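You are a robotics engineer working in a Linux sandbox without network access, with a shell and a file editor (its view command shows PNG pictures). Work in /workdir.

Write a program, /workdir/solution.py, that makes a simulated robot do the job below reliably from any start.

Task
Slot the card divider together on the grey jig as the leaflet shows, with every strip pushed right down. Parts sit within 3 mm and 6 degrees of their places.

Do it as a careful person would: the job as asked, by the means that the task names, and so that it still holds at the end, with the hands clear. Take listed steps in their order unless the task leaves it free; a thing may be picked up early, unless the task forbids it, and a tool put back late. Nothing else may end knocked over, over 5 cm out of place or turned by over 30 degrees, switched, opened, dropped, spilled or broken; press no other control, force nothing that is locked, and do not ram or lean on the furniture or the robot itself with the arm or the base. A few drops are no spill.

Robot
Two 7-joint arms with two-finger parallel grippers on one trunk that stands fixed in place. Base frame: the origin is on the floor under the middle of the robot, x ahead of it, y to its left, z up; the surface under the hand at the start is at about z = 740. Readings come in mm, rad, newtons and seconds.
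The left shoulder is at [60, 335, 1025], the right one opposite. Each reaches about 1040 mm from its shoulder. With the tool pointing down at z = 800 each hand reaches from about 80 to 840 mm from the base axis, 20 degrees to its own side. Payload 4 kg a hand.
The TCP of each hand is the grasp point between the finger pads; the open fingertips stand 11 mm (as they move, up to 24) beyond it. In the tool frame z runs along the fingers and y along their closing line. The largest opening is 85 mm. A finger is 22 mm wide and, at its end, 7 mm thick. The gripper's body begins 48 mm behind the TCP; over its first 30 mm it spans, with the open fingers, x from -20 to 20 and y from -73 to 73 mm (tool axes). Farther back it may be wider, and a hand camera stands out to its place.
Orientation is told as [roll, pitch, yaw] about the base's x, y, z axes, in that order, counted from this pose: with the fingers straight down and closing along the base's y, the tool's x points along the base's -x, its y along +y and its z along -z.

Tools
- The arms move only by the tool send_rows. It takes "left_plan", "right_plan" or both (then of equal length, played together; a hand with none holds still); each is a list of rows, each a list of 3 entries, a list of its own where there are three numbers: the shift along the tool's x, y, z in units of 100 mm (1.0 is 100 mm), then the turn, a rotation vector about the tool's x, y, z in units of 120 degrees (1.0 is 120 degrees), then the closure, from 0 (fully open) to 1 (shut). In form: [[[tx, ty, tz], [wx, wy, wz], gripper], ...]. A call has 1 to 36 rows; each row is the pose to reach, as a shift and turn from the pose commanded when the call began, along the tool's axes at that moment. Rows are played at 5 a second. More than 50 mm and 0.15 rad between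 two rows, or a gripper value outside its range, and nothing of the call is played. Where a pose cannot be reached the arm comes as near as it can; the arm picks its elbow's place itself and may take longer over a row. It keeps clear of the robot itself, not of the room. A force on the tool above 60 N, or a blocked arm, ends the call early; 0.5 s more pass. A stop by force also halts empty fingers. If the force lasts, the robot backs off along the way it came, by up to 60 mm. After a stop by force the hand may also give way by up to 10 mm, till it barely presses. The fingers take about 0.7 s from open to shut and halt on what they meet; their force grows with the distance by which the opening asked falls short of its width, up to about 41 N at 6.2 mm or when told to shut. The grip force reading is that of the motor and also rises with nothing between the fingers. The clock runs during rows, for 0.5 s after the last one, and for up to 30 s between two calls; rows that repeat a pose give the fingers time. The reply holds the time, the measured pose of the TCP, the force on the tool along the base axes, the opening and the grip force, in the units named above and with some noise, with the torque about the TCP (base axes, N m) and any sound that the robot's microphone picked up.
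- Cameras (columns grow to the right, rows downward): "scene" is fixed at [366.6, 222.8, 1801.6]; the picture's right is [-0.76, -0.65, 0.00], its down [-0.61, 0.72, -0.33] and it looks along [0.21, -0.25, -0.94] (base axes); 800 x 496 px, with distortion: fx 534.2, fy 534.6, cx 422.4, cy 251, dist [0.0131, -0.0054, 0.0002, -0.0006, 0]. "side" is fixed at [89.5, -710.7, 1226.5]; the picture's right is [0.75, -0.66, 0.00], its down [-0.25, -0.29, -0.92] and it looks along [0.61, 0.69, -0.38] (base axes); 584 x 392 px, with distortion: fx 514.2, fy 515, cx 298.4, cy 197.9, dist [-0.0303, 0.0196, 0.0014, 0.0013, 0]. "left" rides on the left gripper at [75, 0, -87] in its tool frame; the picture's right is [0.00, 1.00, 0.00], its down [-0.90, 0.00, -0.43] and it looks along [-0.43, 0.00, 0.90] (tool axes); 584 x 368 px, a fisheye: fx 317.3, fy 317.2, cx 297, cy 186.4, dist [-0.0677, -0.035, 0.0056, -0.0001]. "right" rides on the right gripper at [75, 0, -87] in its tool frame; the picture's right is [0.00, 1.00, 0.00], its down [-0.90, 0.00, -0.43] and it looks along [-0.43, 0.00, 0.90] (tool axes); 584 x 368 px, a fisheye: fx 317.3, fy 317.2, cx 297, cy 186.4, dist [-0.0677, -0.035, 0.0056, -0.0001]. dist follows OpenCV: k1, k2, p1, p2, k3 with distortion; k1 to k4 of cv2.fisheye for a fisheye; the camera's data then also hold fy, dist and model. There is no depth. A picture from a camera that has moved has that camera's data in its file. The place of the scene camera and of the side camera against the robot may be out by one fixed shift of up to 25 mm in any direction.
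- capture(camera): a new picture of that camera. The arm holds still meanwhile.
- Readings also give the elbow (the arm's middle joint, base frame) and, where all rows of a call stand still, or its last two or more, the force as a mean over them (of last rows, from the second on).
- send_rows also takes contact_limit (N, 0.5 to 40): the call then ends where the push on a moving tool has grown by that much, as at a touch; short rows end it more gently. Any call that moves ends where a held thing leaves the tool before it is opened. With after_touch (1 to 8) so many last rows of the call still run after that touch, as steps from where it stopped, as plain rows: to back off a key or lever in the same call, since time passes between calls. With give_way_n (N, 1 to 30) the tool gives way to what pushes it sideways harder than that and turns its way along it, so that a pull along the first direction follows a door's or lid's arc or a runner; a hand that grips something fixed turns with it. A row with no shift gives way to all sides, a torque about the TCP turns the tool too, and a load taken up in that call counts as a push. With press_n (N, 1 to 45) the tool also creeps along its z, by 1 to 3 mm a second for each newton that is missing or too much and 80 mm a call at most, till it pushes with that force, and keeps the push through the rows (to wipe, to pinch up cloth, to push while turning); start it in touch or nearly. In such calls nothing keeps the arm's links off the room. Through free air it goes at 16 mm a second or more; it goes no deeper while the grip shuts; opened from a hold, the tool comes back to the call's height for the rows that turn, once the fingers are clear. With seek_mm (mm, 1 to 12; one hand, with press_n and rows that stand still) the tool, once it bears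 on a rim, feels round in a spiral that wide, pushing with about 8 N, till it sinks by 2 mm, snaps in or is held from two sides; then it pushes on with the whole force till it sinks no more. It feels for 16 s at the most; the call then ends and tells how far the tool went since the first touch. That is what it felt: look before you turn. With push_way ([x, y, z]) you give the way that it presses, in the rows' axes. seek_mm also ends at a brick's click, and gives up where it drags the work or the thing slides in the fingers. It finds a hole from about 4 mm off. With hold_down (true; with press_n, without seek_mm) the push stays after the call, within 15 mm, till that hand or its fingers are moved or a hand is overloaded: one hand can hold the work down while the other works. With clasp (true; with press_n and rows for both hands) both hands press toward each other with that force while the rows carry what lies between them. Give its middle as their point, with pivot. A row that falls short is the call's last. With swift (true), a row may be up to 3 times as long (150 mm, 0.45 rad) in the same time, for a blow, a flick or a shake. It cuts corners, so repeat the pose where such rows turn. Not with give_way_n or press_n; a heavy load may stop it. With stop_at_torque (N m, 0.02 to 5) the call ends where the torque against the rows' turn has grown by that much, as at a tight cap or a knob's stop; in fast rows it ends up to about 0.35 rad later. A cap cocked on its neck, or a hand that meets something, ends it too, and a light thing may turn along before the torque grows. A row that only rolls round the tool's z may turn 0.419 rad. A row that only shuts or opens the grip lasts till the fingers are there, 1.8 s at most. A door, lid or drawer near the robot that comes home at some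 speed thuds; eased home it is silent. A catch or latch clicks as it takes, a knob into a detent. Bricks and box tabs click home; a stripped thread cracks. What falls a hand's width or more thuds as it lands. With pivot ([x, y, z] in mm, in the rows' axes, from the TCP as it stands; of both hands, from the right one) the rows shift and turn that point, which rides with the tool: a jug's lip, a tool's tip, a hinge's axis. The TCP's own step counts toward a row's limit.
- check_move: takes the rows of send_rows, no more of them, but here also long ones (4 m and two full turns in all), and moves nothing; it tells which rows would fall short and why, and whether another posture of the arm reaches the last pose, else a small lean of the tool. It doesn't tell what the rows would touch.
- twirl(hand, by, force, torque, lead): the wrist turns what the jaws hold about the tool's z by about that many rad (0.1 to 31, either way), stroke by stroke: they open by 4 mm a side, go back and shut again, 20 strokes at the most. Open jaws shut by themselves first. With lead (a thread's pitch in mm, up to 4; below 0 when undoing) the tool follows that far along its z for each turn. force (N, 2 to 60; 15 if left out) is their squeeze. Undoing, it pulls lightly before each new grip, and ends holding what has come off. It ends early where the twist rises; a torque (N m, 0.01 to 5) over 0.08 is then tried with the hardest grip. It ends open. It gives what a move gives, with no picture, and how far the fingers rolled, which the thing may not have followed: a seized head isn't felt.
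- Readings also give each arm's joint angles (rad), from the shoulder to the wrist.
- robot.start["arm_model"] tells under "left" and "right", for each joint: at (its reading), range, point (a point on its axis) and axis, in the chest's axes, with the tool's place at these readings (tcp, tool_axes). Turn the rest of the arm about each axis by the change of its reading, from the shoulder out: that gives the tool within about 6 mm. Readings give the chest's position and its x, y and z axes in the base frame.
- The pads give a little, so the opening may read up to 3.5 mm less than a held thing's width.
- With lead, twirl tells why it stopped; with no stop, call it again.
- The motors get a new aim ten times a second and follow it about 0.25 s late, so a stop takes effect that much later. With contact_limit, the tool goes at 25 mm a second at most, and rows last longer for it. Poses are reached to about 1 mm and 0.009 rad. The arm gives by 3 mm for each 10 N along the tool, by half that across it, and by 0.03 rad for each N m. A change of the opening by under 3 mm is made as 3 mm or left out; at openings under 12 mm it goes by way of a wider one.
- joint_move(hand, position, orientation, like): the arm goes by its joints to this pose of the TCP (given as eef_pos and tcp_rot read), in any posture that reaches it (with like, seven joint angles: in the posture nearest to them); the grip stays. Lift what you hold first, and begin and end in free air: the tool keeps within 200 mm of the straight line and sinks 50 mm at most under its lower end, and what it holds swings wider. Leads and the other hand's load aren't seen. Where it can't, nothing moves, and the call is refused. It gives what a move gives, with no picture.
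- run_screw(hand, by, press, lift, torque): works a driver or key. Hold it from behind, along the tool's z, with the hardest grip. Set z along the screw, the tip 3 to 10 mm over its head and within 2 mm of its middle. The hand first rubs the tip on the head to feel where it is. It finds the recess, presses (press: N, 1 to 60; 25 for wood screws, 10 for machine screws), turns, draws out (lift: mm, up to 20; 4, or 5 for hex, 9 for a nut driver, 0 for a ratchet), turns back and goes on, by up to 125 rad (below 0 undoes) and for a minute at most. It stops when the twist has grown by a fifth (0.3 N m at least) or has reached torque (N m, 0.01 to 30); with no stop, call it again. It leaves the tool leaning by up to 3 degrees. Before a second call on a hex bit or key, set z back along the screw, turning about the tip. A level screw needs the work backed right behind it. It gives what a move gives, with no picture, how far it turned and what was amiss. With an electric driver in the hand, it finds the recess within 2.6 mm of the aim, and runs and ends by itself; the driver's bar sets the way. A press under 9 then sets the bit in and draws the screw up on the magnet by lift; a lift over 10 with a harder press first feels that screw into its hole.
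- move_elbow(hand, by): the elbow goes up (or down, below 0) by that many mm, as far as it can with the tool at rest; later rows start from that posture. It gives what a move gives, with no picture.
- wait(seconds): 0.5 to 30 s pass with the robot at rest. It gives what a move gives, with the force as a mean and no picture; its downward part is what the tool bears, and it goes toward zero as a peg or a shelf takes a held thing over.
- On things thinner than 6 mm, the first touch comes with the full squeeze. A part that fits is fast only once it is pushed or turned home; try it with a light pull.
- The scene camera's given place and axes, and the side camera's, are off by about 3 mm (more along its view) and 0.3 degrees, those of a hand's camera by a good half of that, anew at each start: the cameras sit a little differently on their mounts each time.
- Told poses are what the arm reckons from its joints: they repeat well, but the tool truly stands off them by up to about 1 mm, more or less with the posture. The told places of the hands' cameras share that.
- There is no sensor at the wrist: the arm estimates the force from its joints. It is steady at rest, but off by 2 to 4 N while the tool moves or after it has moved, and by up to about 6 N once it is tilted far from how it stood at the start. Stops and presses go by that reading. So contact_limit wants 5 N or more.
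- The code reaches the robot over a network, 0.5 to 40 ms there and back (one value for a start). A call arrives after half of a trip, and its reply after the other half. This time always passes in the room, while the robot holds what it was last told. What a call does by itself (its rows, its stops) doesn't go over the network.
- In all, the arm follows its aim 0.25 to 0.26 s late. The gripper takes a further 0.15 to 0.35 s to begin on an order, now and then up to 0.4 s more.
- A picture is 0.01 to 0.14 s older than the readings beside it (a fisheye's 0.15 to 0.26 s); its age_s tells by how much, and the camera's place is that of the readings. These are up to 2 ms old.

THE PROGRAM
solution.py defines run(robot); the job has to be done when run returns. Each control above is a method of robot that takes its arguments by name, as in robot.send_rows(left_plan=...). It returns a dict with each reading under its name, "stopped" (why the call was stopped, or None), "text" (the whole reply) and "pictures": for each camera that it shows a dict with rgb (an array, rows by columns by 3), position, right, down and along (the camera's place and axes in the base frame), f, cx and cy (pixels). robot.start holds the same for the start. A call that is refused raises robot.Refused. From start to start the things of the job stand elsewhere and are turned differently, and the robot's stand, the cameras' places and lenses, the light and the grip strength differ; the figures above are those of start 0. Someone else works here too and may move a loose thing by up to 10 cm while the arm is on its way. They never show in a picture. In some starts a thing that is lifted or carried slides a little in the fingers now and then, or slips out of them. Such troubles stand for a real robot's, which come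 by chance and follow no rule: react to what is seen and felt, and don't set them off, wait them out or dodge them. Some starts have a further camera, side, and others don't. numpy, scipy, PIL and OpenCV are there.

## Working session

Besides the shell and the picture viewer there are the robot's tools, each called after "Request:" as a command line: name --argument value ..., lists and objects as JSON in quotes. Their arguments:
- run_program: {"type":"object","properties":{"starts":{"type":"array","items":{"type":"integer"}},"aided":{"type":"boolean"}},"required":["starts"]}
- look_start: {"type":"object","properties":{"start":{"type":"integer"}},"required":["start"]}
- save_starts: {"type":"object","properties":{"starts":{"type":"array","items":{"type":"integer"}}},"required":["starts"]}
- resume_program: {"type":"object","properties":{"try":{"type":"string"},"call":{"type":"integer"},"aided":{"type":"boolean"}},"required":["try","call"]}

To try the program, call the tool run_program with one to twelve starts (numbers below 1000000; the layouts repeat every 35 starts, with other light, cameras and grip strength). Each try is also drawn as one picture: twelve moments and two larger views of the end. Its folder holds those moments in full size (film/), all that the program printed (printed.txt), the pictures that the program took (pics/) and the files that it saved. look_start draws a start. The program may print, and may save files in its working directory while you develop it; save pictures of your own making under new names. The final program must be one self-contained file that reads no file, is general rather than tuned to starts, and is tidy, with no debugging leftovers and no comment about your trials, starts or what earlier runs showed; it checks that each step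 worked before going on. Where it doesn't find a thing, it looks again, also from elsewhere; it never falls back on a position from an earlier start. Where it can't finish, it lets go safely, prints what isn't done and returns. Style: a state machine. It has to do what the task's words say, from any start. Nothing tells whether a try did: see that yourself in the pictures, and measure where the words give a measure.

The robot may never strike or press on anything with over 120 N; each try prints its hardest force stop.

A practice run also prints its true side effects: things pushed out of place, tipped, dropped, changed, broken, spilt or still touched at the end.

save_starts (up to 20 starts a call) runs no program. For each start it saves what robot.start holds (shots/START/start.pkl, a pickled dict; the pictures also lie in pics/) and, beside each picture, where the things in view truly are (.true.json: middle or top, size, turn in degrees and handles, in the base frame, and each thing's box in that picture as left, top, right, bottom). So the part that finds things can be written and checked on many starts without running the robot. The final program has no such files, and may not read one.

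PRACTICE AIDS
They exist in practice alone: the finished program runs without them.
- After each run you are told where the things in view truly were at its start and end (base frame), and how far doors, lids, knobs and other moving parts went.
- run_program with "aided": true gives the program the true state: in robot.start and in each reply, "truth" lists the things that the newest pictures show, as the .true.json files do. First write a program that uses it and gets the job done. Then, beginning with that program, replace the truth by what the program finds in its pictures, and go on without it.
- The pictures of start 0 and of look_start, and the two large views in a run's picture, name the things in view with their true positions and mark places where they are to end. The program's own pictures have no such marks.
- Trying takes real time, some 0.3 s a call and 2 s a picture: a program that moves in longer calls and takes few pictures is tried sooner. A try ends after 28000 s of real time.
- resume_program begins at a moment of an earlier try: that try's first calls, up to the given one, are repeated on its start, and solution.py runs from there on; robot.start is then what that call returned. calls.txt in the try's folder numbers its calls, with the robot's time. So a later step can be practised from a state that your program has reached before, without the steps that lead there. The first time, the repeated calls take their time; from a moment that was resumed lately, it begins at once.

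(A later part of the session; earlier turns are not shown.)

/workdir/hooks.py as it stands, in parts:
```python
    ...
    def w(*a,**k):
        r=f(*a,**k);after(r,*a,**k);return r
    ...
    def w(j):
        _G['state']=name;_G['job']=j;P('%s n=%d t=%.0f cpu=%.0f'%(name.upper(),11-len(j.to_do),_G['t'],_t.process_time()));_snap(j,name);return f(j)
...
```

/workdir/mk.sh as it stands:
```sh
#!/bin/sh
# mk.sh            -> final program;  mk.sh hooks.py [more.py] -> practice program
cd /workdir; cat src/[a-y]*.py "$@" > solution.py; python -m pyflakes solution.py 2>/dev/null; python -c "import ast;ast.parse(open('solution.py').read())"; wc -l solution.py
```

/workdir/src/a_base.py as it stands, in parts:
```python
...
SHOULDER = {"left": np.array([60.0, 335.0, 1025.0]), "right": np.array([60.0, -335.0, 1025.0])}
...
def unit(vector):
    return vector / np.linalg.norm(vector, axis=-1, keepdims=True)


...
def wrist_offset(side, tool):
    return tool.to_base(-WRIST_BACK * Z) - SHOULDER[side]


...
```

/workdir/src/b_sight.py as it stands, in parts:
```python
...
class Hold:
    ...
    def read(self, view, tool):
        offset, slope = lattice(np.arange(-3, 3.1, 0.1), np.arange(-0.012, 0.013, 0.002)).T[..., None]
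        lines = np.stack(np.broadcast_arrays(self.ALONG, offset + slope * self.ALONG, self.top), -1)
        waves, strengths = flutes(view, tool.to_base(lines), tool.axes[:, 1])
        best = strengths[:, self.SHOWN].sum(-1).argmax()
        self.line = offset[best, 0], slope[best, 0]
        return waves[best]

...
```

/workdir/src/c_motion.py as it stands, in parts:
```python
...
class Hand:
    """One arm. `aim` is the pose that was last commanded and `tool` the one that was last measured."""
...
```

```bash
cd /workdir; sed -n '12,62p' runs/023_start208/log.txt | cut -c1-170; echo; sed -n '/FORCED/,$p' runs/023_start211/log.txt | head -24 | cut -c1-170
```

```text
DRAW_JIG_NEAR n=0 t=69 cpu=13
NEXT_STRIP n=0 t=95 cpu=13
    locate #8 (490.5 15.7 740.8 | 0.06) 0.32 true [503.0, 16.0, 763.0] yaw 0.0 tilt 0 z [740.0, 786.0]
    locate #9 (632.7 352.0 740.0 | -6.12) 0.69 true [633.0, 352.0, 755.0] yaw -6.0 tilt 0 z [740.0, 770.0]
    slide 0.0 0.68 (557.2 360.1 781.0 | -6.12) true [557.0, 360.0, 781.0] yaw -6.0 tilt 0 z [746.0, 816.0]
PICK n=0 t=110 cpu=16
CARRY n=0 t=119 cpu=16
  FORCED DROP 0 0.46 [557.3 100.9 882.7]
SEARCH n=0 t=122 cpu=17
    locate #11 (632.4 351.6 741.0 | -6.35) 0.71 true [633.0, 352.0, 755.0] yaw -6.0 tilt 0 z [740.0, 770.0]
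    locate #12 (500.6 15.5 740.2 | 1.48) 0.31 true [503.0, 16.0, 763.0] yaw 0.0 tilt 0 z [740.0, 786.0]
    stop l left hand out of reach, approached as far as  at [602.6  40.  979.6] goal [602.95  32.17 979.99] F [-0.5 -1.9  1.3] w 85.2
    stray #13-17 0.86 [557.4  99.9 812. ] yaw 178.7 pitch -8.5 up 8.5 | true [558.0, 100.0, 814.0] yaw -2 tilt 9 z [760.0, 869.0]
TAKE n=0 t=147 cpu=27
    pinch (array([-0., -0., 40.]), 'op 17', 'tilt', array([ 8., -0.,  0.]), 'head 89')
SET_DOWN n=0 t=164 cpu=27
    stop l  the force on the tool changed by as much as  at [383.2 382.7 813.4] goal [382.37 381.56 785.  ] F [-0.2 -1.1  2.5] w 2.8
NEXT_STRIP n=0 t=178 cpu=27
    locate #18 (503.7 15.6 739.8 | 0.06) 0.56 true [503.0, 16.0, 763.0] yaw 0.0 tilt 0 z [740.0, 786.0]
DRAW_JIG_NEAR n=0 t=181 cpu=28
    stop l left hand out of reach, approached as far as  at [442.1 267.5 941.7] goal [453.53 170.   856.24] F [-0.1 -2.   5. ] w 0.0
    stop l left hand out of reach, approached as far as  at [441.4 267.3 939.8] goal [453.53 170.   796.24] F [ 0.7 -2.7  4.4] w 0.0
    stop l left hand out of reach, approached as far as  at [440.9 268.4 952.8] goal [ 441.4  267.3 1009.8] F [-1.8 -3.4  2.3] w 0.0
NEXT_STRIP n=0 t=194 cpu=28
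    locate #19 (503.8 15.5 740.2 | 0.06) 0.58 true [503.0, 16.0, 763.0] yaw 0.0 tilt 0 z [740.0, 786.0]
DRAW_JIG_NEAR n=0 t=203 cpu=29
    stop l left hand out of reach, approached as far as  at [441.5 266.8 941.5] goal [453.62 169.94 856.24] F [ 1.3 -1.9  2.4] w 0.0
    stop l left hand out of reach, approached as far as  at [440.9 266.3 939.7] goal [453.62 169.94 796.24] F [ 1.2 -2.9  3.1] w 0.0
    stop l left hand out of reach, approached as far as  at [439.7 268.  952.6] goal [ 440.9  266.3 1009.7] F [ 1.2 -2.5  1.2] w 0.0
NEXT_STRIP n=0 t=216 cpu=29
    locate #20 (503.5 15.5 740.2 | 0.14) 0.58 true [503.0, 16.0, 763.0] yaw 0.0 tilt 0 z [740.0, 786.0]
DRAW_JIG_NEAR n=0 t=225 cpu=30
    stop l left hand out of reach, approached as far as  at [441.8 267.5 942.1] goal [453.15 169.87 856.24] F [-1.5 -1.7  2.2] w 0.0
    stop l left hand out of reach, approached as far as  at [441.9 267.7 940.3] goal [453.15 169.87 796.24] F [-0.6 -1.3  2.5] w 0.0
    stop l left hand out of reach, approached as far as  at [440.6 268.  952.6] goal [ 441.9  267.7 1010.3] F [-0.5 -0.8  0.6] w 0.0
NEXT_STRIP n=0 t=238 cpu=30
    locate #21 (503.3 15.6 740.2 | 0.19) 0.57 true [503.0, 16.0, 763.0] yaw 0.0 tilt 0 z [740.0, 786.0]
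DRAW_JIG_NEAR n=0 t=247 cpu=31
    stop l left hand out of reach, approached as far as  at [441.7 267.8 941.6] goal [452.81 169.95 856.24] F [ 0.6 -1.7  2.7] w 0.0
    stop l left hand out of reach, approached as far as  at [440.7 267.4 940. ] goal [452.81 169.95 796.24] F [ 0.5 -2.9  2.8] w 0.0
    stop l left hand out of reach, approached as far as  at [440.  268.9 952.7] goal [ 440.7  267.4 1010. ] F [-0.3 -2.7  0.8] w 0.0
NEXT_STRIP n=0 t=260 cpu=31
    locate #22 (503.9 15.4 740.2 | -0.00) 0.58 true [503.0, 16.0, 763.0] yaw 0.0 tilt 0 z [740.0, 786.0]
DRAW_JIG_NEAR n=0 t=269 cpu=32
    stop l left hand out of reach, approached as far as  at [442.9 266.6 942. ] goal [453.9  169.93 856.24] F [-0.1 -2.   3.4] w 0.0
    stop l left hand out of reach, approached as far as  at [441.9 266.4 940.3] goal [453.9  169.93 796.24] F [-0.1 -2.   3.2] w 0.0
    stop l left hand out of reach, approached as far as  at [441.3 267.6 953.6] goal [ 441.9  266.4 1010.3] F [-0.2 -1.5  3.1] w 0.0
NEXT_STRIP n=0 t=282 cpu=33
    locate #23 (503.5 15.6 740.2 | 0.12) 0.59 true [503.0, 16.0, 763.0] yaw 0.0 tilt 0 z [740.0, 786.0]
DRAW_JIG_NEAR n=0 t=291 cpu=34
    stop l left hand out of reach, approached as far as  at [441.5 267.1 940.9] goal [453.19 170.01 856.24] F [-0.1 -1.7  2.5] w 0.0

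  FORCED DROP 0 0.43 [557.6 110.6 883.2]
SEARCH n=0 t=123 cpu=17
    locate #12 (632.5 370.0 740.0 | -2.82) 0.70 true [633.0, 368.0, 755.0] yaw -3.0 tilt 0 z [740.0, 770.0]
    locate #13 (489.2 67.0 741.0 | 0.55) 0.34 true [501.0, 66.0, 763.0] yaw 0.0 tilt 0 z [740.0, 786.0]
    stray #14-18 0.90 [557.  170.2 815.4] yaw -0.5 pitch 10.3 up 10.3 | true [557.0, 168.0, 817.0] yaw -1 tilt 10 z [760.0, 874.0]
TAKE n=0 t=148 cpu=27
    pinch (array([ 0.,  0., 40.]), 'op 17', 'tilt', array([10., -1.,  0.]), 'head 269')
    stop l left hand out of reach, approached as far as  at [603.1  42.9 980.1] goal [556.   156.74 889.62] F [2.5 0.4 1.4] w 17.7
    stop l left hand out of reach, approached as far as  at [600.8  46.4 977.7] goal [556.   156.74 889.62] F [2.5 0.  1.8] w 17.7
SEARCH n=0 t=157 cpu=27
    locate #19 (632.5 370.0 740.0 | -2.82) 0.71 true [633.0, 368.0, 755.0] yaw -3.0 tilt 0 z [740.0, 770.0]
    locate #20 (501.0 66.6 739.5 | 0.67) 0.55 true [501.0, 66.0, 763.0] yaw 0.0 tilt 0 z [740.0, 786.0]
    stray #21-25 0.89 [556.4 168.8 814.7] yaw -0.5 pitch 10.4 up 10.4 | true [557.0, 168.0, 817.0] yaw -1 tilt 10 z [760.0, 874.0]
TAKE n=0 t=176 cpu=36
    pinch (array([ -0., -10.,  40.]), 'op 17', 'tilt', array([10., -1.,  0.]), 'head 269')
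    stop l left hand out of reach, approached as far as  at [594.8 109.5 969.7] goal [555.22 145.88 887.21] F [ 1.4 -1.4  2. ] w 17.1
    stop l left hand out of reach, approached as far as  at [593.6 109.5 968.8] goal [555.22 145.88 887.21] F [ 0.9 -1.3  2.4] w 17.1
SEARCH n=0 t=184 cpu=36
    locate #26 (633.3 369.6 740.0 | -2.82) 0.72 true [633.0, 368.0, 755.0] yaw -3.0 tilt 0 z [740.0, 770.0]
    locate #27 (500.9 66.7 740.2 | 0.61) 0.57 true [501.0, 66.0, 763.0] yaw 0.0 tilt 0 z [740.0, 786.0]
    stray #28-32 0.89 [556.1 168.7 814.5] yaw 179.5 pitch -10.1 up 10.1 | true [557.0, 168.0, 817.0] yaw -1 tilt 10 z [760.0, 874.0]
TAKE n=0 t=204 cpu=44
    pinch (array([ 0.,  9., 40.]), 'op 17', 'tilt', array([10., -1.,  0.]), 'head 89')
SET_DOWN n=0 t=219 cpu=44
```

View /workdir/runs/023_start208/film.png

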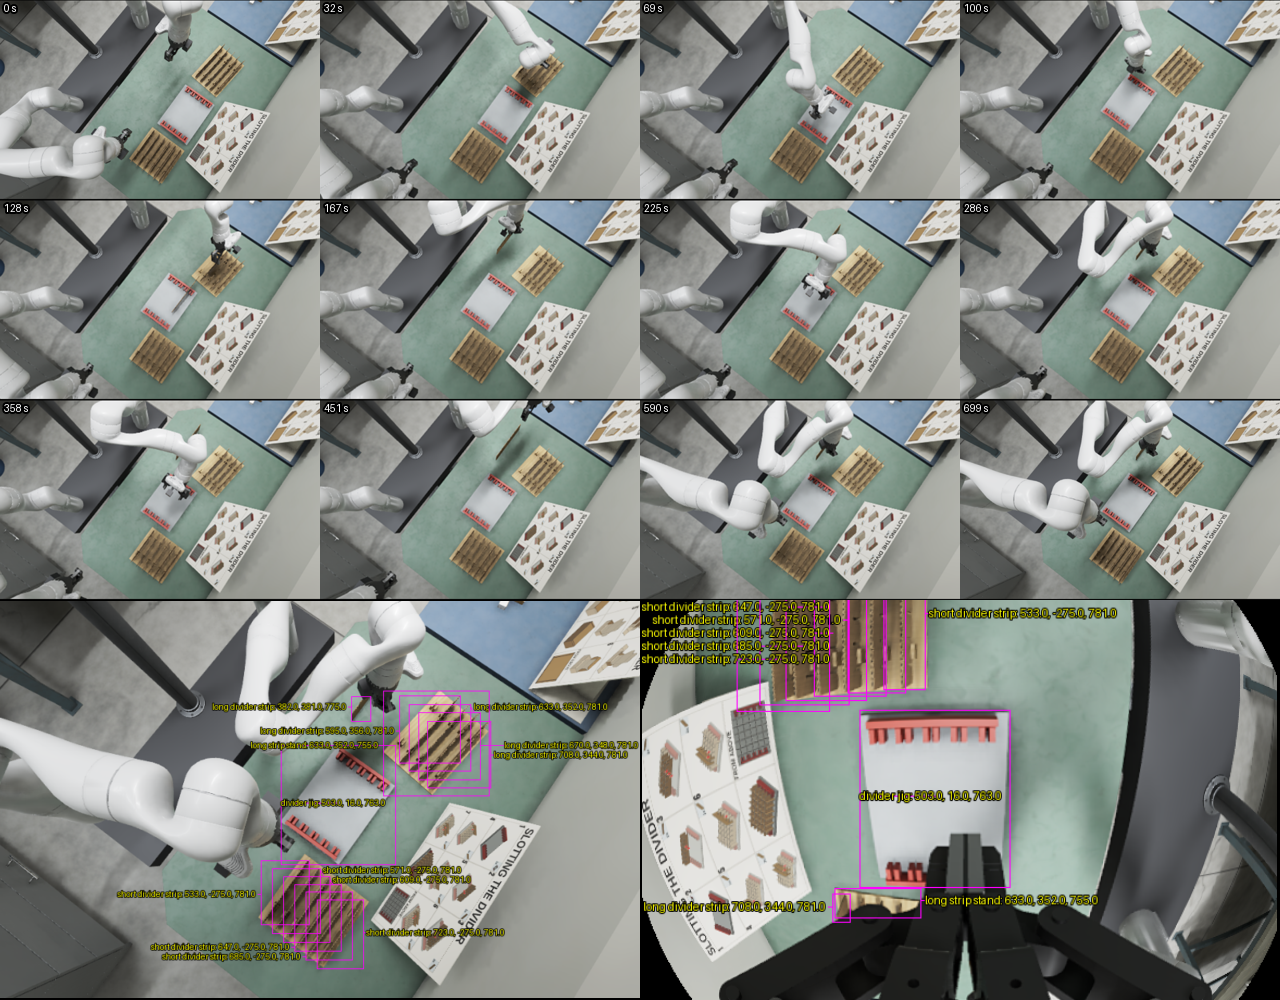

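```bash
cd /workdir; grep -hE "locate.*763" runs/021_start103/log.txt runs/021_start211/log.txt | awk '{printf "%s ",$8}' ; echo; grep -E "locate.*763" runs/021_start103/log.txt | tail -6 | cut -c1-110; cat > x5.py <<'E'

def run(robot):
    np.set_printoptions(precision=2,suppress=True,linewidth=200)
    h=Hand(robot,'left')
    def S(r):
        h.read(r);w=wrist_offset('left',h.tool);e=np.array(r['left_elbow'])-SHOULDER['left'];print('wrist',w.round(),'elbow',e.round(),'aside %.0f'%(e@unit(np.cross(Z,w))),r['left_joint angles'],r['time_s'],h.tool.origin,r['stopped'])
    S(robot.start)
    r=robot.move_elbow(hand='left',by=300);S(r);print(r['text'][:200])
    r=robot.move_elbow(hand='left',by=300);S(r)
E
./mk.sh x5.py; grep -E " 18[01]\.| 17[89]\." runs/023_start208/calls.txt
```

```text
0.53 0.60 0.00 0.60 0.58 0.00 0.58 0.58 0.00 0.57 0.60 0.00 0.59 0.60 0.59 0.59 0.59 0.59 0.60 0.57 0.62 0.50 0.55 0.45 0.49 0.61 0.53 0.57 0.55 0.00 0.63 0.55 0.00 0.52 0.58 0.60 0.57 0.54 0.57 0.55 0.60 0.55 0.57 0.58 0.54 0.56 0.55 0.38 
    locate #56 (494.1 16.9 738.0 | 0.25) 0.50 true [492.0, 17.0, 763.0] yaw 0.0 tilt 0 z [740.0, 786.0]
    locate #60 (494.0 16.8 738.0 | 0.27) 0.55 true [492.0, 17.0, 763.0] yaw 0.0 tilt 0 z [740.0, 786.0]
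    locate #64 (491.5 15.8 738.0 | 0.42) 0.45 true [492.0, 17.0, 763.0] yaw 0.0 tilt 0 z [740.0, 786.0]
    locate #68 (493.6 16.9 738.0 | 0.21) 0.49 true [492.0, 17.0, 763.0] yaw 0.0 tilt 0 z [740.0, 786.0]
    locate #74 (492.5 16.9 740.0 | 0.21) 0.61 true [492.0, 17.0, 763.0] yaw 0.0 tilt 0 z [740.0, 786.0]
    locate #77 (628.2 14.8 740.0 | 0.20) 0.53 true [627.0, 14.0, 763.0] yaw 0.0 tilt 0 z [740.0, 786.0]
1254 solution.py
72 178.9 s send_rows
73 181.4 s send_rows
74 181.4 s capture
```

```bash
cd /workdir && ls -la && wc -l src/*.py && cat mk.sh && cat cfg.py && cat hooks.py && cat x5.py
```

```text
total 280
drwxr-xr-x  9 agent agent  4096 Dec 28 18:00 .
drwxr-xr-x 22 root  root   4096 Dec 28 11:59 ..
-rw-r--r--  1 agent agent    67 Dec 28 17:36 cfg.py
-rw-r--r--  1 agent agent  6477 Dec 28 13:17 collect.py
-rw-r--r--  1 agent agent  1650 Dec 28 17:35 dev.py
-rw-r--r--  1 agent agent   792 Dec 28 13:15 dump.py
-rw-r--r--  1 agent agent   281 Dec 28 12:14 e.py
-rw-r--r--  1 agent agent  1522 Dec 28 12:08 ex1.py
-rw-r--r--  1 agent agent  1980 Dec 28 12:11 ex2.py
-rw-r--r--  1 agent agent   571 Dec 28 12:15 ex3.py
-rw-r--r--  1 agent agent  2537 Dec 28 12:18 ex4.py
-rw-r--r--  1 agent agent  2882 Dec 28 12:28 ex5.py
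-rw-r--r--  1 agent agent  1720 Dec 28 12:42 ex6.py
-rw-r--r--  1 agent agent  6820 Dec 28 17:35 hooks.py
-rw-r--r--  1 agent agent  1863 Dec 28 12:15 lib0.py
-rw-r--r--  1 agent agent   566 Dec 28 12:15 m1.py
-rw-r--r--  1 agent agent   335 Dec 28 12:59 m2.py
-rwxr-xr-x  1 agent agent   268 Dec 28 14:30 mk.sh
-rw-r--r--  1 agent agent   795 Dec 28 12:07 mont.py
drwxr-xr-x  3 agent agent  4096 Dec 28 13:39 old
drwxr-xr-x  2 agent agent  4096 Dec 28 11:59 pics
drwxr-xr-x 45 agent agent  4096 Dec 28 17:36 runs
drwxr-xr-x 42 agent agent  4096 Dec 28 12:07 shots
-rw-r--r--  1 agent agent 62796 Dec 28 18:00 solution.py
drwxr-xr-x  2 agent agent  4096 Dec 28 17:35 src
drwxr-xr-x  3 agent agent  4096 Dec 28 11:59 start0
-rw-r--r--  1 agent agent   677 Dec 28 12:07 summ.py
-rw-r--r--  1 agent agent   476 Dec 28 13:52 t1.py
-rw-r--r--  1 agent agent   582 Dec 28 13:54 t10.py
-rw-r--r--  1 agent agent  1221 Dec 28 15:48 t11.py
-rw-r--r--  1 agent agent   941 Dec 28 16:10 t12.py
-rw-r--r--  1 agent agent   483 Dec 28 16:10 t13.py
-rw-r--r--  1 agent agent   931 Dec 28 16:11 t14.py
-rw-r--r--  1 agent agent  1290 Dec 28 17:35 t15.py
-rw-r--r--  1 agent agent  1258 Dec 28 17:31 t16.py
-rw-r--r--  1 agent agent   400 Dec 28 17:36 t17.py
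-rw-r--r--  1 agent agent  1220 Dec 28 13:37 t2.py
-rw-r--r--  1 agent agent   850 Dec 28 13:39 t3.py
-rw-r--r--  1 agent agent  1084 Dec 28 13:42 t4.py
-rw-r--r--  1 agent agent   362 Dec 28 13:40 t5.py
-rw-r--r--  1 agent agent  1204 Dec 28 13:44 t6.py
-rw-r--r--  1 agent agent  1164 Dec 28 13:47 t7.py
-rw-r--r--  1 agent agent   624 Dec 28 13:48 t8.py
-rw-r--r--  1 agent agent   940 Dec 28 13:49 t9.py
drwxr-xr-x  2 agent agent  4096 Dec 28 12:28 v
-rw-r--r--  1 agent agent  1669 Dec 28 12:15 vis0.py
-rw-r--r--  1 agent agent  1725 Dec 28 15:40 x1.py
-rw-r--r--  1 agent agent  2568 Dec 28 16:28 x2.py
-rw-r--r--  1 agent agent  1684 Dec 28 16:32 x3.py
-rw-r--r--  1 agent agent  1271 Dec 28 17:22 x4.py
-rw-r--r--  1 agent agent   494 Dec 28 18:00 x5.py
  284 src/a_base.py
  235 src/b_sight.py
  115 src/c_motion.py
  110 src/d_stray.py
   65 src/d_take.py
  436 src/e_job.py
 1245 total
#!/bin/sh
# mk.sh            -> final program;  mk.sh hooks.py [more.py] -> practice program
cd /workdir; cat src/[a-y]*.py "$@" > solution.py; python -m pyflakes solution.py 2>/dev/null; python -c "import ast;ast.parse(open('solution.py').read())"; wc -l solution.py
CFG['drops']=lambda g:{0:[g.uniform(.35,.6)],5:[g.uniform(.3,.5)]}


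# ---- practice hooks (never part of the final program)
import pickle,time as _t,traceback
np.set_printoptions(precision=2,suppress=True,linewidth=220)
_log=open('log.txt','w');_shots=[];_G={'state':'','truth':None,'t':0}
def P(*a): print(*a,file=_log,flush=True)
def fr(f): return None if f is None else '(%.1f %.1f %.1f | %.2f)'%(*f.origin,np.degrees(f.yaw))
def _wrap(owner,name,after):
    g=owner if isinstance(owner,dict) else None
    f=g[name] if g else getattr(owner,name)
    def w(*a,**k):
        r=f(*a,**k);after(r,*a,**k);return r
    if g: g[name]=w
    else: setattr(owner,name,w)
def _read(r,h,reply):
    h.reply=reply;_G['t']=reply.get('time_s',0)
    if reply.get('truth') is not None: _G['truth']=reply['truth']
_wrap(Hand,'read',_read)
def _arr(r,h,reply,goal):
    if not r and not(_G['state'] in('press','insert') and 'changed by' in (reply['stopped'] or '')): P('    stop',h.side[0],(reply['stopped'] or [l for l in reply['text'].split('\n') if 'reach' in l][0]).split('):')[-1][:45],'at',h.tool.origin,'goal',goal.origin,'F',np.array(reply[h.side+'_contact_force']),'w',h.width)
_wrap(Hand,'arrive',_arr)
def _look(v,h):
    j=_G['job'];pic=dict(h.reply['pictures'][h.side])
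    _shots.append(dict(tag=_G['state'],pic=pic,truth=h.reply.get('truth'),at=h.tool.origin,axes=h.tool.axes,side=h.side,width=h.width,shift=h.camera_shift,n=11-len(j.to_do),
      fix=[(None if f.frame is None else (f.frame.origin,f.frame.axes),[(k.name,p.origin,p.axes) for k,p in f.strips]) for f in j.fixtures],drop=_G.get('drop')))
    v.index=len(_shots)-1
def _lk(h):
    h.reply=r=h.robot.capture(camera=h.side);_G['truth']=r.get('truth');v=View(r['pictures'][h.side],h);_look(v,h);return v
Hand.look=_lk
def _tr(name,near):
    ts=[t for t in _G['truth'] or [] if name in t['name']]
    if not ts: return ''
    t=min(ts,key=lambda t:np.linalg.norm(np.array(t['centre'])-near));return 'true %s yaw %.1f tilt %s z %s'%(t['centre'],t['yaw']+90,t['tilt'],t['foot_top_z'])
_wrap(globals(),'locate',lambda r,v,*a,**k:P('    locate #%d'%v.index,fr(r[0]),'%.2f'%r[1],_tr('jig' if k.get('red_tops') else 'stand' if 'red_tops' in k else 'divider strip',r[0].origin)))
_wrap(globals(),'slide_to_fit',lambda r,v,k,s,o:P('    slide %.1f %.2f'%(s.to_local(r[0].origin)[1],r[1]),fr(r[0]),_tr('divider strip',r[0].origin)))
_wrap(Hold,'update',lambda r,h,v,t:P('    hold #%d m %.2f sink %.1f tilt %.1f line %.1f %.3f'%(v.index,h.match,h.sink,np.degrees(h.tilt),*h.line),fr(t@h.strip),_tr('divider strip',(t@h.strip).origin)))
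def desc(S):
    a=S.axes;return '%s yaw %.1f pitch %.1f up %.1f'%(S.origin.round(1),np.degrees(S.yaw),np.degrees(np.arcsin(a[2,1])),np.degrees(np.arccos(a[2,2])))
def _trs(near,n):
    ts=[t for x in _shots[-n:] for t in x['truth'] or [] if 'divider strip' in t['name']]
    if not ts: return ''
    t=min(ts,key=lambda t:np.linalg.norm(np.array(t['centre'])-near));return '| true %s yaw %.0f tilt %s z %s'%(t['centre'],t['yaw']+90,t['tilt'],t['foot_top_z'])
_wrap(globals(),'find_stray',lambda r,k,v,*a:P('    stray #%d-%d %.2f'%(v[0].index,v[-1].index,r[1]),desc(r[0]),_trs(r[0].origin,len(v))))
_wrap(globals(),'plan_pinch',lambda r,k,s,*a:P('    pinch',r and (s.to_local(r.tool.origin).round(0),'op %.0f'%r.opening,'tilt',np.degrees(tilt_and_heading(r.tool.axes)[0]).round(0),'head %.0f'%np.degrees(tilt_and_heading(r.tool.axes)[1]))))
_wrap(globals(),'plan_drag',lambda r,k,s,*a:P('    drag',s.to_local(r[0].origin-24*Z).round(0),r[1].round(0)))
_wrap(globals(),'find_corner',lambda r,v,g:P('    corner #%d'%v.index,fr(r),'guess',fr(g)))
def _state(name):
    f=getattr(Job,name)
    def w(j):
        _G['state']=name;_G['job']=j;P('%s n=%d t=%.0f cpu=%.0f'%(name.upper(),11-len(j.to_do),_G['t'],_t.process_time()));_snap(j,name);return f(j)
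    setattr(Job,name,w)
CFG=dict(drops=None,resume=None,salt=0)
_snaps=[]
def _snap(j,name):
    d={k:v for k,v in j.__dict__.items() if k not in('robot','hands')}
    _snaps.append(dict(state=name,t=_G['t'],job=_pk(d),hands={s:_pk({k:v for k,v in h.__dict__.items() if k not in('robot','reply')}) for s,h in j.hands.items()}))
def _pk(o):
    if isinstance(o,Kind): return ('K',o.name)
    if isinstance(o,Frame): return ('F',o.origin.copy(),o.axes.copy())
    if isinstance(o,Fixture): return ('X',_pk({k:v for k,v in o.__dict__.items() if k!='body'}))
    if isinstance(o,Hold): return ('H',_pk(o.__dict__))
    if isinstance(o,Counter): return ('C',)
    if isinstance(o,dict): return ('D',[(_pk(k),_pk(v)) for k,v in o.items()])
    if isinstance(o,(list,tuple)): return ('L' if isinstance(o,list) else 'T',[_pk(v) for v in o])
    return ('V',o if not isinstance(o,View) else None)
def _up(o):
    k=o[0]
    if k=='K': return LONG if o[1]=='long' else SHORT
    if k=='F': return Frame(o[1],o[2])
    if k=='X': return _up(o[1])
    if k=='H': h=Hold.__new__(Hold);h.__dict__.update(_up(o[1]));return h
    if k=='C': return Counter()
    if k=='D': return {_up(a):_up(b) for a,b in o[1]}
    if k in 'LT': return (list if k=='L' else tuple)(_up(v) for v in o[1])
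    return o[1]
_mv=Hand.move
def _move(h,*goals,**k):
    j=_G.get('job');n=11-len(j.to_do) if j else -1;plan=_G['plan']
    if _G['state']=='carry' and h.holding and plan.get(n) and len(goals)>1:
        share=plan[n].pop(0);poses=[p for a,b in zip((h.aim,*goals),goals) for p in way(a,b,k.get('step',45.0))]
        m=int(share*(len(poses)+1));poses=(poses+poses[-1:]*4)[:m+3];rows=h.plan(poses);key=h.side+'_plan'
        for r in rows[key][m:]: r[2]=1-13/85
        h.arrive(h.robot.send_rows(**rows),poses[-1]);h.width=13;_G['drop']=(n,share);P('  FORCED DROP',n,'%.2f'%share,h.tool.origin);return False
    return _mv(h,*goals,**k)
Hand.move=_move
_jr=Job.run
def _jrun(j):
    if not CFG['resume']: return _jr(j)
    sn=[s for s in pickle.load(open('/workdir/runs/%s/snaps.pkl'%CFG['resume'],'rb')) if abs(s['t']-j.robot.start['time_s'])<0.25][-1]
    d=_up(sn['job'])
    for f,v in zip(j.fixtures,d.pop('fixtures')): f.__dict__.update(v)
    d.pop('jig');d.pop('stands');j.__dict__.update(d)
    for s,h in j.hands.items(): h.__dict__.update(_up(sn['hands'][s]))
    _jr(j,State[sn['state'].upper()])
Job.run=_jrun
_run=run
def run(robot):
    rng=np.random.default_rng(int(abs(sum(robot.start['left_joint angles'])+sum(robot.start['right_eef_pos']))*1000)+CFG['salt']);_G['plan']=CFG['drops'](rng) if CFG['drops'] else {};P('plan',_G['plan'])
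    for s in State:
        if s is not State.DONE: _state(s.name.lower())
    try: _run(robot)
    except Exception: P(traceback.format_exc());print('CRASH')
    finally:
        j=_G['job'];P('END todo',len(j.to_do),'t',_G['t'],'shift',[h.camera_shift for h in j.hands.values()],[(fr(f.frame),fr(f.home)) for f in j.fixtures])
        pickle.dump(_shots,open('shots.pkl','wb'));pickle.dump(_snaps,open('snaps.pkl','wb'))

def run(robot):
    np.set_printoptions(precision=2,suppress=True,linewidth=200)
    h=Hand(robot,'left')
    def S(r):
        h.read(r);w=wrist_offset('left',h.tool);e=np.array(r['left_elbow'])-SHOULDER['left'];print('wrist',w.round(),'elbow',e.round(),'aside %.0f'%(e@unit(np.cross(Z,w))),r['left_joint angles'],r['time_s'],h.tool.origin,r['stopped'])
    S(robot.start)
    r=robot.move_elbow(hand='left',by=300);S(r);print(r['text'][:200])
    r=robot.move_elbow(hand='left',by=300);S(r)
```

```bash
cd /workdir && cat src/a_base.py src/c_motion.py
```

```text
"""Slots the card divider together on its jig, in the order that the leaflet shows.

Lengths are in mm and angles in rad. The jig and the stands have their own frames: y along the
long strips, x across them and away from the robot, z up from the table. A strip's frame lies
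at its middle: x across its faces, y along it, z toward the edge that belongs on top.
"""
from collections import Counter
from dataclasses import dataclass
from enum import Enum, auto
from functools import partial
from itertools import product

import cv2
import numpy as np
from scipy import ndimage, optimize
from scipy.spatial.transform import Rotation

# ---------------------------------------------------------------- the parts

TABLE_Z, CORNER_CUT = 740.0, 155.0
PITCH = 38.0
HEIGHT, THICKNESS, SLOT_WIDTH, CHAMFER = 70.0, 3.0, 4.0, (4.0, 6.0)
FLUTE = 7.5
JIG_HALF, JIG_FLOOR = (107.5, 145.0), 20.0
FORK_END, FORK_MOUTH, FORK_WIDTH, FORK_TOP = 107.0, 6.0, 22.0, 43.0
WALL_IN, WALL_OUT, WALL_HALF, WALL_TOP = 128.5, 138.5, 91.0, 46.0
STAND_FLOOR, HOLDER_HALF, HOLDER_MOUTH, HOLDER_TOP = 6.0, (8.5, 11.0), 5.0, 30.0
GREEN, GREY, RED, WOOD, CARD = range(5)


@dataclass(frozen=True)
class Kind:
    """A kind of strip, with its stand and the way in which it is handled.

    places: its offsets on the jig, in the leaflet's order.
    side, pick_yaw: the hand that takes it, and that hand's yaw against the strip.
    grip_offset: how far from its middle it is held, toward the hand's camera.
    """
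    name: str
    length: float
    slots: tuple
    slots_up: bool
    places: tuple
    stand_half: tuple
    holder_y: float
    side: str
    pick_yaw: float
    grip_offset: float

    @property
    def rows(self):
        return PITCH * (np.arange(len(self.places)) - (len(self.places) - 1) / 2)


LONG = Kind("long", 254.0, (-95, -57, -19, 19, 57, 95), True, (76, 38, 0, -38, -76),
            (100.0, 135.0), 75.0, "left", np.pi / 2, 0.0)
SHORT = Kind("short", 208.0, (-76, -38, 0, 38, 76), False, (95, -95, 57, 19, -19, -57),
             (117.5, 112.5), 57.0, "right", -np.pi / 2, 19.0)
KINDS = (LONG, SHORT)

# ---------------------------------------------------------------- the robot

SHOULDER = {"left": np.array([60.0, 335.0, 1025.0]), "right": np.array([60.0, -335.0, 1025.0])}
OUTWARD = {"left": 1, "right": -1}
WRIST_BACK = 309.0
REACH = (258.0, 720.0)
FULL_OPENING, FINGER_HALF = 85.0, 11.0
CAMERA_IN_TOOL = np.array([75.0, 0.0, -87.0])
CAMERA_LEAN = 0.445
DOWNWARD = np.diag([-1.0, 1.0, -1.0])
X, Y, Z = np.eye(3)


class Trouble(Exception):
    """A step cannot be completed."""


# ---------------------------------------------------------------- geometry

def turn(axis, angle):
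    return Rotation.from_rotvec(np.multiply.outer(angle, axis)).as_matrix()


def unit(vector):
    return vector / np.linalg.norm(vector, axis=-1, keepdims=True)


def wrap(angle, period=2 * np.pi):
    return (angle + period / 2) % period - period / 2


def lattice(*ranges):
    """All combinations of the given values, one to a row."""
    return np.stack(np.meshgrid(*ranges, indexing="ij"), -1).reshape(-1, len(ranges)).astype(float)


def tool_axes(yaw, lean=0.0):
    """Fingers down and turned by yaw, then leaning toward the camera's side by lean."""
    return turn(Z, yaw) @ DOWNWARD @ turn(Y, lean)


@dataclass
class Frame:
    """Where a thing is and how it is turned."""
    origin: np.ndarray
    axes: np.ndarray

    @staticmethod
    def level(x, y, z, yaw):
        return Frame(np.array([x, y, z], float), turn(Z, yaw))

    @property
    def yaw(self):
        return np.arctan2(-self.axes[0, 1], self.axes[1, 1])

    def to_base(self, points):
        return np.asarray(points, float) @ self.axes.T + self.origin

    def to_local(self, points):
        return (np.asarray(points, float) - self.origin) @ self.axes

    def child(self, origin, axes=np.eye(3)):
        return Frame(self.to_base(origin), self.axes @ axes)

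    def shifted(self, shift):
        return Frame(self.origin + shift, self.axes)

    def at_height(self, z):
        return Frame(np.array([*self.origin[:2], z]), self.axes)

    def inverse(self):
        return Frame(-self.origin @ self.axes, self.axes.T)

    def __matmul__(self, inner):
        return self.child(inner.origin, inner.axes)

    def near(self, other, distance, angle=np.inf):
        return (np.linalg.norm(self.origin - other.origin) < distance
                and Rotation.from_matrix(self.axes.T @ other.axes).magnitude() < angle)


ORIGIN = Frame(np.zeros(3), np.eye(3))


def tilt_and_heading(axes):
    """A tool's lean from straight down, as a rotation vector, and its yaw from 0 to 2 pi."""
    tilt = unit(np.cross(-Z, axes[:, 2]) + 1e-12) * np.arccos(np.clip(-axes[2, 2], -1, 1))
    level = turn(tilt, -1.0) @ axes @ DOWNWARD
    return tilt, np.arctan2(level[1, 0], level[0, 0]) % (2 * np.pi)


def way(start, goal, step=45.0, count=1):
    """Tool poses from the start to the goal; the wrist never turns through yaw 0, where its range ends."""
    (tilt, heading), (goal_tilt, goal_heading) = tilt_and_heading(start.axes), tilt_and_heading(goal.axes)
    angle = np.linalg.norm(goal_tilt - tilt) + abs(goal_heading - heading)
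    count = int(np.ceil(max(np.linalg.norm(goal.origin - start.origin) / step, angle / 0.14, count)))
    return [Frame(start.origin + share * (goal.origin - start.origin),
                  turn(tilt + share * (goal_tilt - tilt), 1.0) @ tool_axes(heading + share * (goal_heading - heading)))
            for share in np.arange(1, count + 1) / count]


def wrist_offset(side, tool):
    return tool.to_base(-WRIST_BACK * Z) - SHOULDER[side]


def reachable(side, tool):
    return REACH[0] <= np.linalg.norm(wrist_offset(side, tool)) <= REACH[1]


def overreach(side, tool):
    """How far a pose has to come toward the robot, along x, to be within reach."""
    ahead, aside, above = wrist_offset(side, tool)
    return ahead - np.sqrt(max(REACH[1] ** 2 - aside ** 2 - above ** 2, 0))


# ---------------------------------------------------------------- shapes

def block(frame, xs, ys, zs, material):
    """A box between the given bounds of a frame: its own frame, half sizes and material."""
    bounds = np.array([xs, ys, zs], float)
    return frame.child(bounds.mean(1)), np.ptp(bounds, axis=1) / 2, material


def jig_blocks(jig):
    blocks = [block(jig, (-JIG_HALF[0], JIG_HALF[0]), (-JIG_HALF[1], JIG_HALF[1]), (0, JIG_FLOOR), GREY)]
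    for end in (-1, 1):
        blocks.append(block(jig, (-WALL_HALF, WALL_HALF), (end * WALL_IN, end * WALL_OUT), (JIG_FLOOR, WALL_TOP), RED))
        blocks += [block(jig, (row + side * FORK_MOUTH / 2, row + side * FORK_WIDTH / 2),
                         (end * FORK_END, end * WALL_IN), (JIG_FLOOR, FORK_TOP), RED)
                   for row, side in product(LONG.rows, (-1, 1))]
    return blocks


def stand_blocks(kind, stand):
    half_x, half_y = kind.stand_half
    return [block(stand, (-half_x, half_x), (-half_y, half_y), (0, STAND_FLOOR), WOOD)] + [
        block(stand, (row + side * HOLDER_MOUTH / 2, row + side * HOLDER_HALF[0]),
              (y - HOLDER_HALF[1], y + HOLDER_HALF[1]), (STAND_FLOOR, HOLDER_TOP), WOOD)
        for row, side, y in product(kind.rows, (-1, 1), (-kind.holder_y, kind.holder_y))]


def teeth(kind):
    """The stretches between the slots, along the strip."""
    cuts = [slot + side * SLOT_WIDTH / 2 for slot in kind.slots for side in (-1, 1)]
    return np.reshape([-kind.length / 2, *cuts, kind.length / 2], (-1, 2))


def strip_outline(kind):
    """Points along both long edges of a strip, in its own frame."""
    return lattice([0], np.linspace(-0.5, 0.5, 21) * kind.length, (-HEIGHT / 2, HEIGHT / 2))


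def strip_blocks(kind, strip):
    faces, slotted = (-THICKNESS / 2, THICKNESS / 2), 1 if kind.slots_up else -1
    edge, shoulder = slotted * HEIGHT / 2, slotted * (HEIGHT / 2 - CHAMFER[1] / 2)
    blocks = [block(strip, faces, (-kind.length / 2, kind.length / 2), (0, -edge), CARD)]
    for start, end in teeth(kind):
        blocks += [block(strip, faces, (start, end), (0, shoulder), CARD),
                   block(strip, faces, (start + CHAMFER[0], end - CHAMFER[0]), (shoulder, edge), CARD)]
    return blocks


def place_on_jig(kind, offset):
    if kind is LONG:
        return Frame.level(offset, 0, JIG_FLOOR + HEIGHT / 2, 0)
    return Frame.level(0, offset, JIG_FLOOR + HEIGHT / 2, -np.pi / 2)


def grip_on(kind, strip):
    """The tool's pose for holding an upright strip by its top edge."""
    return strip.child((HEIGHT / 2 - 1) * Z, tool_axes(kind.pick_yaw)).child(kind.grip_offset * X)


def same_place(strip, place, slack):
    """Whether a strip stands upright in a place, either way round, and within the slack along it."""
    across, along, up = np.abs(place.to_local(strip.origin))
    axes = place.axes.T @ strip.axes
    return across < 4 and along < slack and up < 5 and abs(axes[1, 1]) > np.cos(0.04) and axes[2, 2] > np.cos(0.2)


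def laid_flat(strip):
    """The nearest pose in which a strip lies flat on the table."""
    normal, along = np.sign(strip.axes[2, 0]) * Z, unit(strip.axes[:, 1] * [1, 1, 0])
    return Frame(strip.origin, np.c_[normal, along, np.cross(normal, along)]).at_height(TABLE_Z + THICKNESS / 2)


def clearance(points, blocks, corner=None):
    """The distance from each point to the nearest block, or to the table as far as its corner; below 0 inside."""
    distance = points[..., 2] - TABLE_Z
    if corner:
        distance = np.maximum(distance, corner.to_local(points)[..., 0])
    for frame, half, _ in blocks:
        excess = np.abs(frame.to_local(points)) - half
        distance = np.minimum(distance, np.linalg.norm(np.maximum(excess, 0), axis=-1) + np.minimum(excess.max(-1), 0))
    return distance


def heights_under(points, blocks, margin):
    """For each point, the top of the highest upright block that lies under it or within the margin of it."""
    heights = np.full(points.shape[:-1], TABLE_Z)
    for frame, half, _ in blocks:
        under = (np.abs(frame.to_local(points)[..., :2]) < half[:2] + margin).all(-1)
        heights[under] = np.maximum(heights[under], frame.origin[2] + half[2])
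    return heights


def tip_depth(opening):
    """How far the fingertips stand beyond the TCP; they swing forward as they shut."""
    return np.sqrt(57.5 ** 2 - (opening / 2 - 5.5) ** 2) - 33.0


def gripper_balls(opening):
    """The fingers and their links as balls in the tool frame: rows of x, y, z and radius."""
    pad, tip = opening / 2, tip_depth(opening)
    elbow, knuckle = (pad + 25.7, tip - 51), (55.5 + opening / 13, -64 - opening / 4)
    links = [((pad + 3.7, tip - 3.7), (pad + 3.7, tip - 34), 7.3, 3.7), ((pad + 7, tip - 20), elbow, 7.0, 6.0),
             (elbow, knuckle, 7.0, 7.0), ((pad + 7.7, tip - 44.5), (13.2, -77.5), 13.0, 6.5)]
    return np.array([(x, side * y, z, radius) for start, end, half, radius in links
                     for y, z in np.linspace(start, end, 7) for x in (-half, 0, half) for side in (-1, 1)])


def hand_balls(opening):
    """Like gripper_balls, with the body and the camera behind the fingers."""
    return np.r_[gripper_balls(opening), [(0, 0, -100, 33), (0, 0, -135, 45), (0, 0, -190, 50), (*CAMERA_IN_TOOL, 30)]]


# ---------------------------------------------------------------- moving

FREE_HEIGHT = TABLE_Z + 175.0
TOUCH = 8.0
MAX_ROWS = 36


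class Hand:
    """One arm. `aim` is the pose that was last commanded and `tool` the one that was last measured."""

    def __init__(self, robot, side):
        self.robot, self.side = robot, side
        self.opening, self.camera_shift = FULL_OPENING, np.zeros(3)
        self.read(robot.start)
        self.aim = self.tool

    def read(self, reply):
        axes = Rotation.from_euler("xyz", reply[self.side + "_tcp_rot"]).as_matrix() @ DOWNWARD
        self.tool = Frame(np.array(reply[self.side + "_eef_pos"], float), axes)
        self.width = reply[self.side + "_grip_width"]

    @property
    def holding(self):
        return self.opening == 0 and 1.5 < self.width < 6.0

    def plan(self, poses):
        steps = [self.aim.inverse() @ pose for pose in poses]
        return {self.side + "_plan": [[(step.origin / 100).tolist(),
                                       (Rotation.from_matrix(step.axes).as_rotvec() / np.radians(120)).tolist(),
                                       1 - self.opening / FULL_OPENING] for step in steps]}

    def arrive(self, reply, goal):
        """Books the end of a call; tells whether it ran to its last row."""
        self.read(reply)
        whole = not reply["stopped"] and f"{self.side} hand out of reach" not in reply["text"]
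        self.aim = goal if whole else self.tool
        return whole

    def move(self, *goals, step=45.0, rest=0, **options):
        """Goes straight from goal to goal; tells whether it got to the last one."""
        poses = [pose for start, goal in zip((self.aim, *goals), goals) for pose in way(start, goal, step)]
        poses += poses[-1:] * rest
        return all(self.arrive(self.robot.send_rows(**self.plan(part), **options), part[-1])
                   for part in (poses[first:first + MAX_ROWS] for first in range(0, len(poses), MAX_ROWS)))

    def feel(self, goal, force=TOUCH):
        """Goes slowly toward the goal and stops at a touch; tells whether the way was free."""
        return self.move(goal, step=5.0, contact_limit=force)

    def wiggle(self, depth):
        """Goes down by that much in a widening spiral, so that what it holds slips off a rim into the gap."""
        start, shares = self.aim, np.arange(1, 33) / 32
        offsets = [turn(Z, 9 * np.pi * share) @ X * 3.0 * share - depth * share * Z for share in shares]
        return self.move(*map(start.shifted, offsets), start.shifted(-depth * Z), contact_limit=14.0)

    def grip(self, opening):
        self.opening = opening
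        self.move(self.aim, rest=4)

    def travel(self, goal, opening=None):
        """Goes to the goal over the top of everything on the table."""
        raised = [pose.at_height(max(pose.origin[2], FREE_HEIGHT)) for pose in (self.aim, goal)]
        if self.aim.origin[2] < FREE_HEIGHT - 1:
            self.move(self.within_reach(raised[0]))
        self.opening = self.opening if opening is None else opening
        return self.move(self.within_reach(raised[1]), goal, rest=1)

    def within_reach(self, pose):
        """The pose, shifted level toward the shoulder or away from it as far as need be."""
        offset = wrist_offset(self.side, pose)
        radius = np.linalg.norm(offset[:2])
        limits = np.sqrt(np.maximum(np.square(REACH) - offset[2] ** 2, 0))
        return pose.shifted((np.clip(radius, *limits) - radius) * unit(offset * [1, 1, 0]))

    def settle(self, goal):
        """Steps on till the measured pose is the wanted one."""
        for _ in range(3):
            if not self.tool.near(goal, 0.4, 0.004):
                self.move(goal @ self.tool.inverse() @ self.aim, step=10.0, rest=1)

    def unwind(self, goal):
        """Goes to the goal by the joints, into the posture in which the arm works best."""
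        reply = self.robot.joint_move(hand=self.side, position=goal.origin.tolist(),
                                      orientation=Rotation.from_matrix(goal.axes @ DOWNWARD).as_euler("xyz").tolist(),
                                      like=[0.1, 0.5, -0.4, 1.4, 0.2, 1.3, -0.5 * OUTWARD[self.side]])
        self.arrive(reply, goal)
        self.move(goal, rest=1)

    def park(self):
        goal = Frame(np.array([420.0, 470.0 * OUTWARD[self.side], 1000.0]), tool_axes(np.pi))
        if not self.aim.near(goal, 5.0):
            self.travel(goal)

    def look(self):
        return View(self.robot.capture(camera=self.side)["pictures"][self.side], self)

    def look_down(self, point, yaw, height=305.0, offset=(0, 0)):
        """A view down from this height above the table, as near as the arm gets; with an offset, a slanted one."""
        offset = np.array([*offset, 0.0])
        slant = turn(np.cross(Z, offset), 1 / height)
        camera = Frame(np.array([*point[:2], TABLE_Z + height]) + offset, slant @ tool_axes(yaw, CAMERA_LEAN))
        self.travel(self.within_reach(camera.child(-CAMERA_IN_TOOL)), FULL_OPENING)
        return self.look()


def move_together(hands, goals, step=45.0, **options):
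    """Moves both hands in step, each straight to its goal."""
    count = min(max(len(way(hand.aim, goal, step)) for hand, goal in zip(hands, goals)), MAX_ROWS)
    plans = {}
    for hand, goal in zip(hands, goals):
        plans.update(hand.plan(way(hand.aim, goal, np.inf, count)))
    reply = hands[0].robot.send_rows(**plans, **options)
    return all([hand.arrive(reply, goal) for hand, goal in zip(hands, goals)])
```

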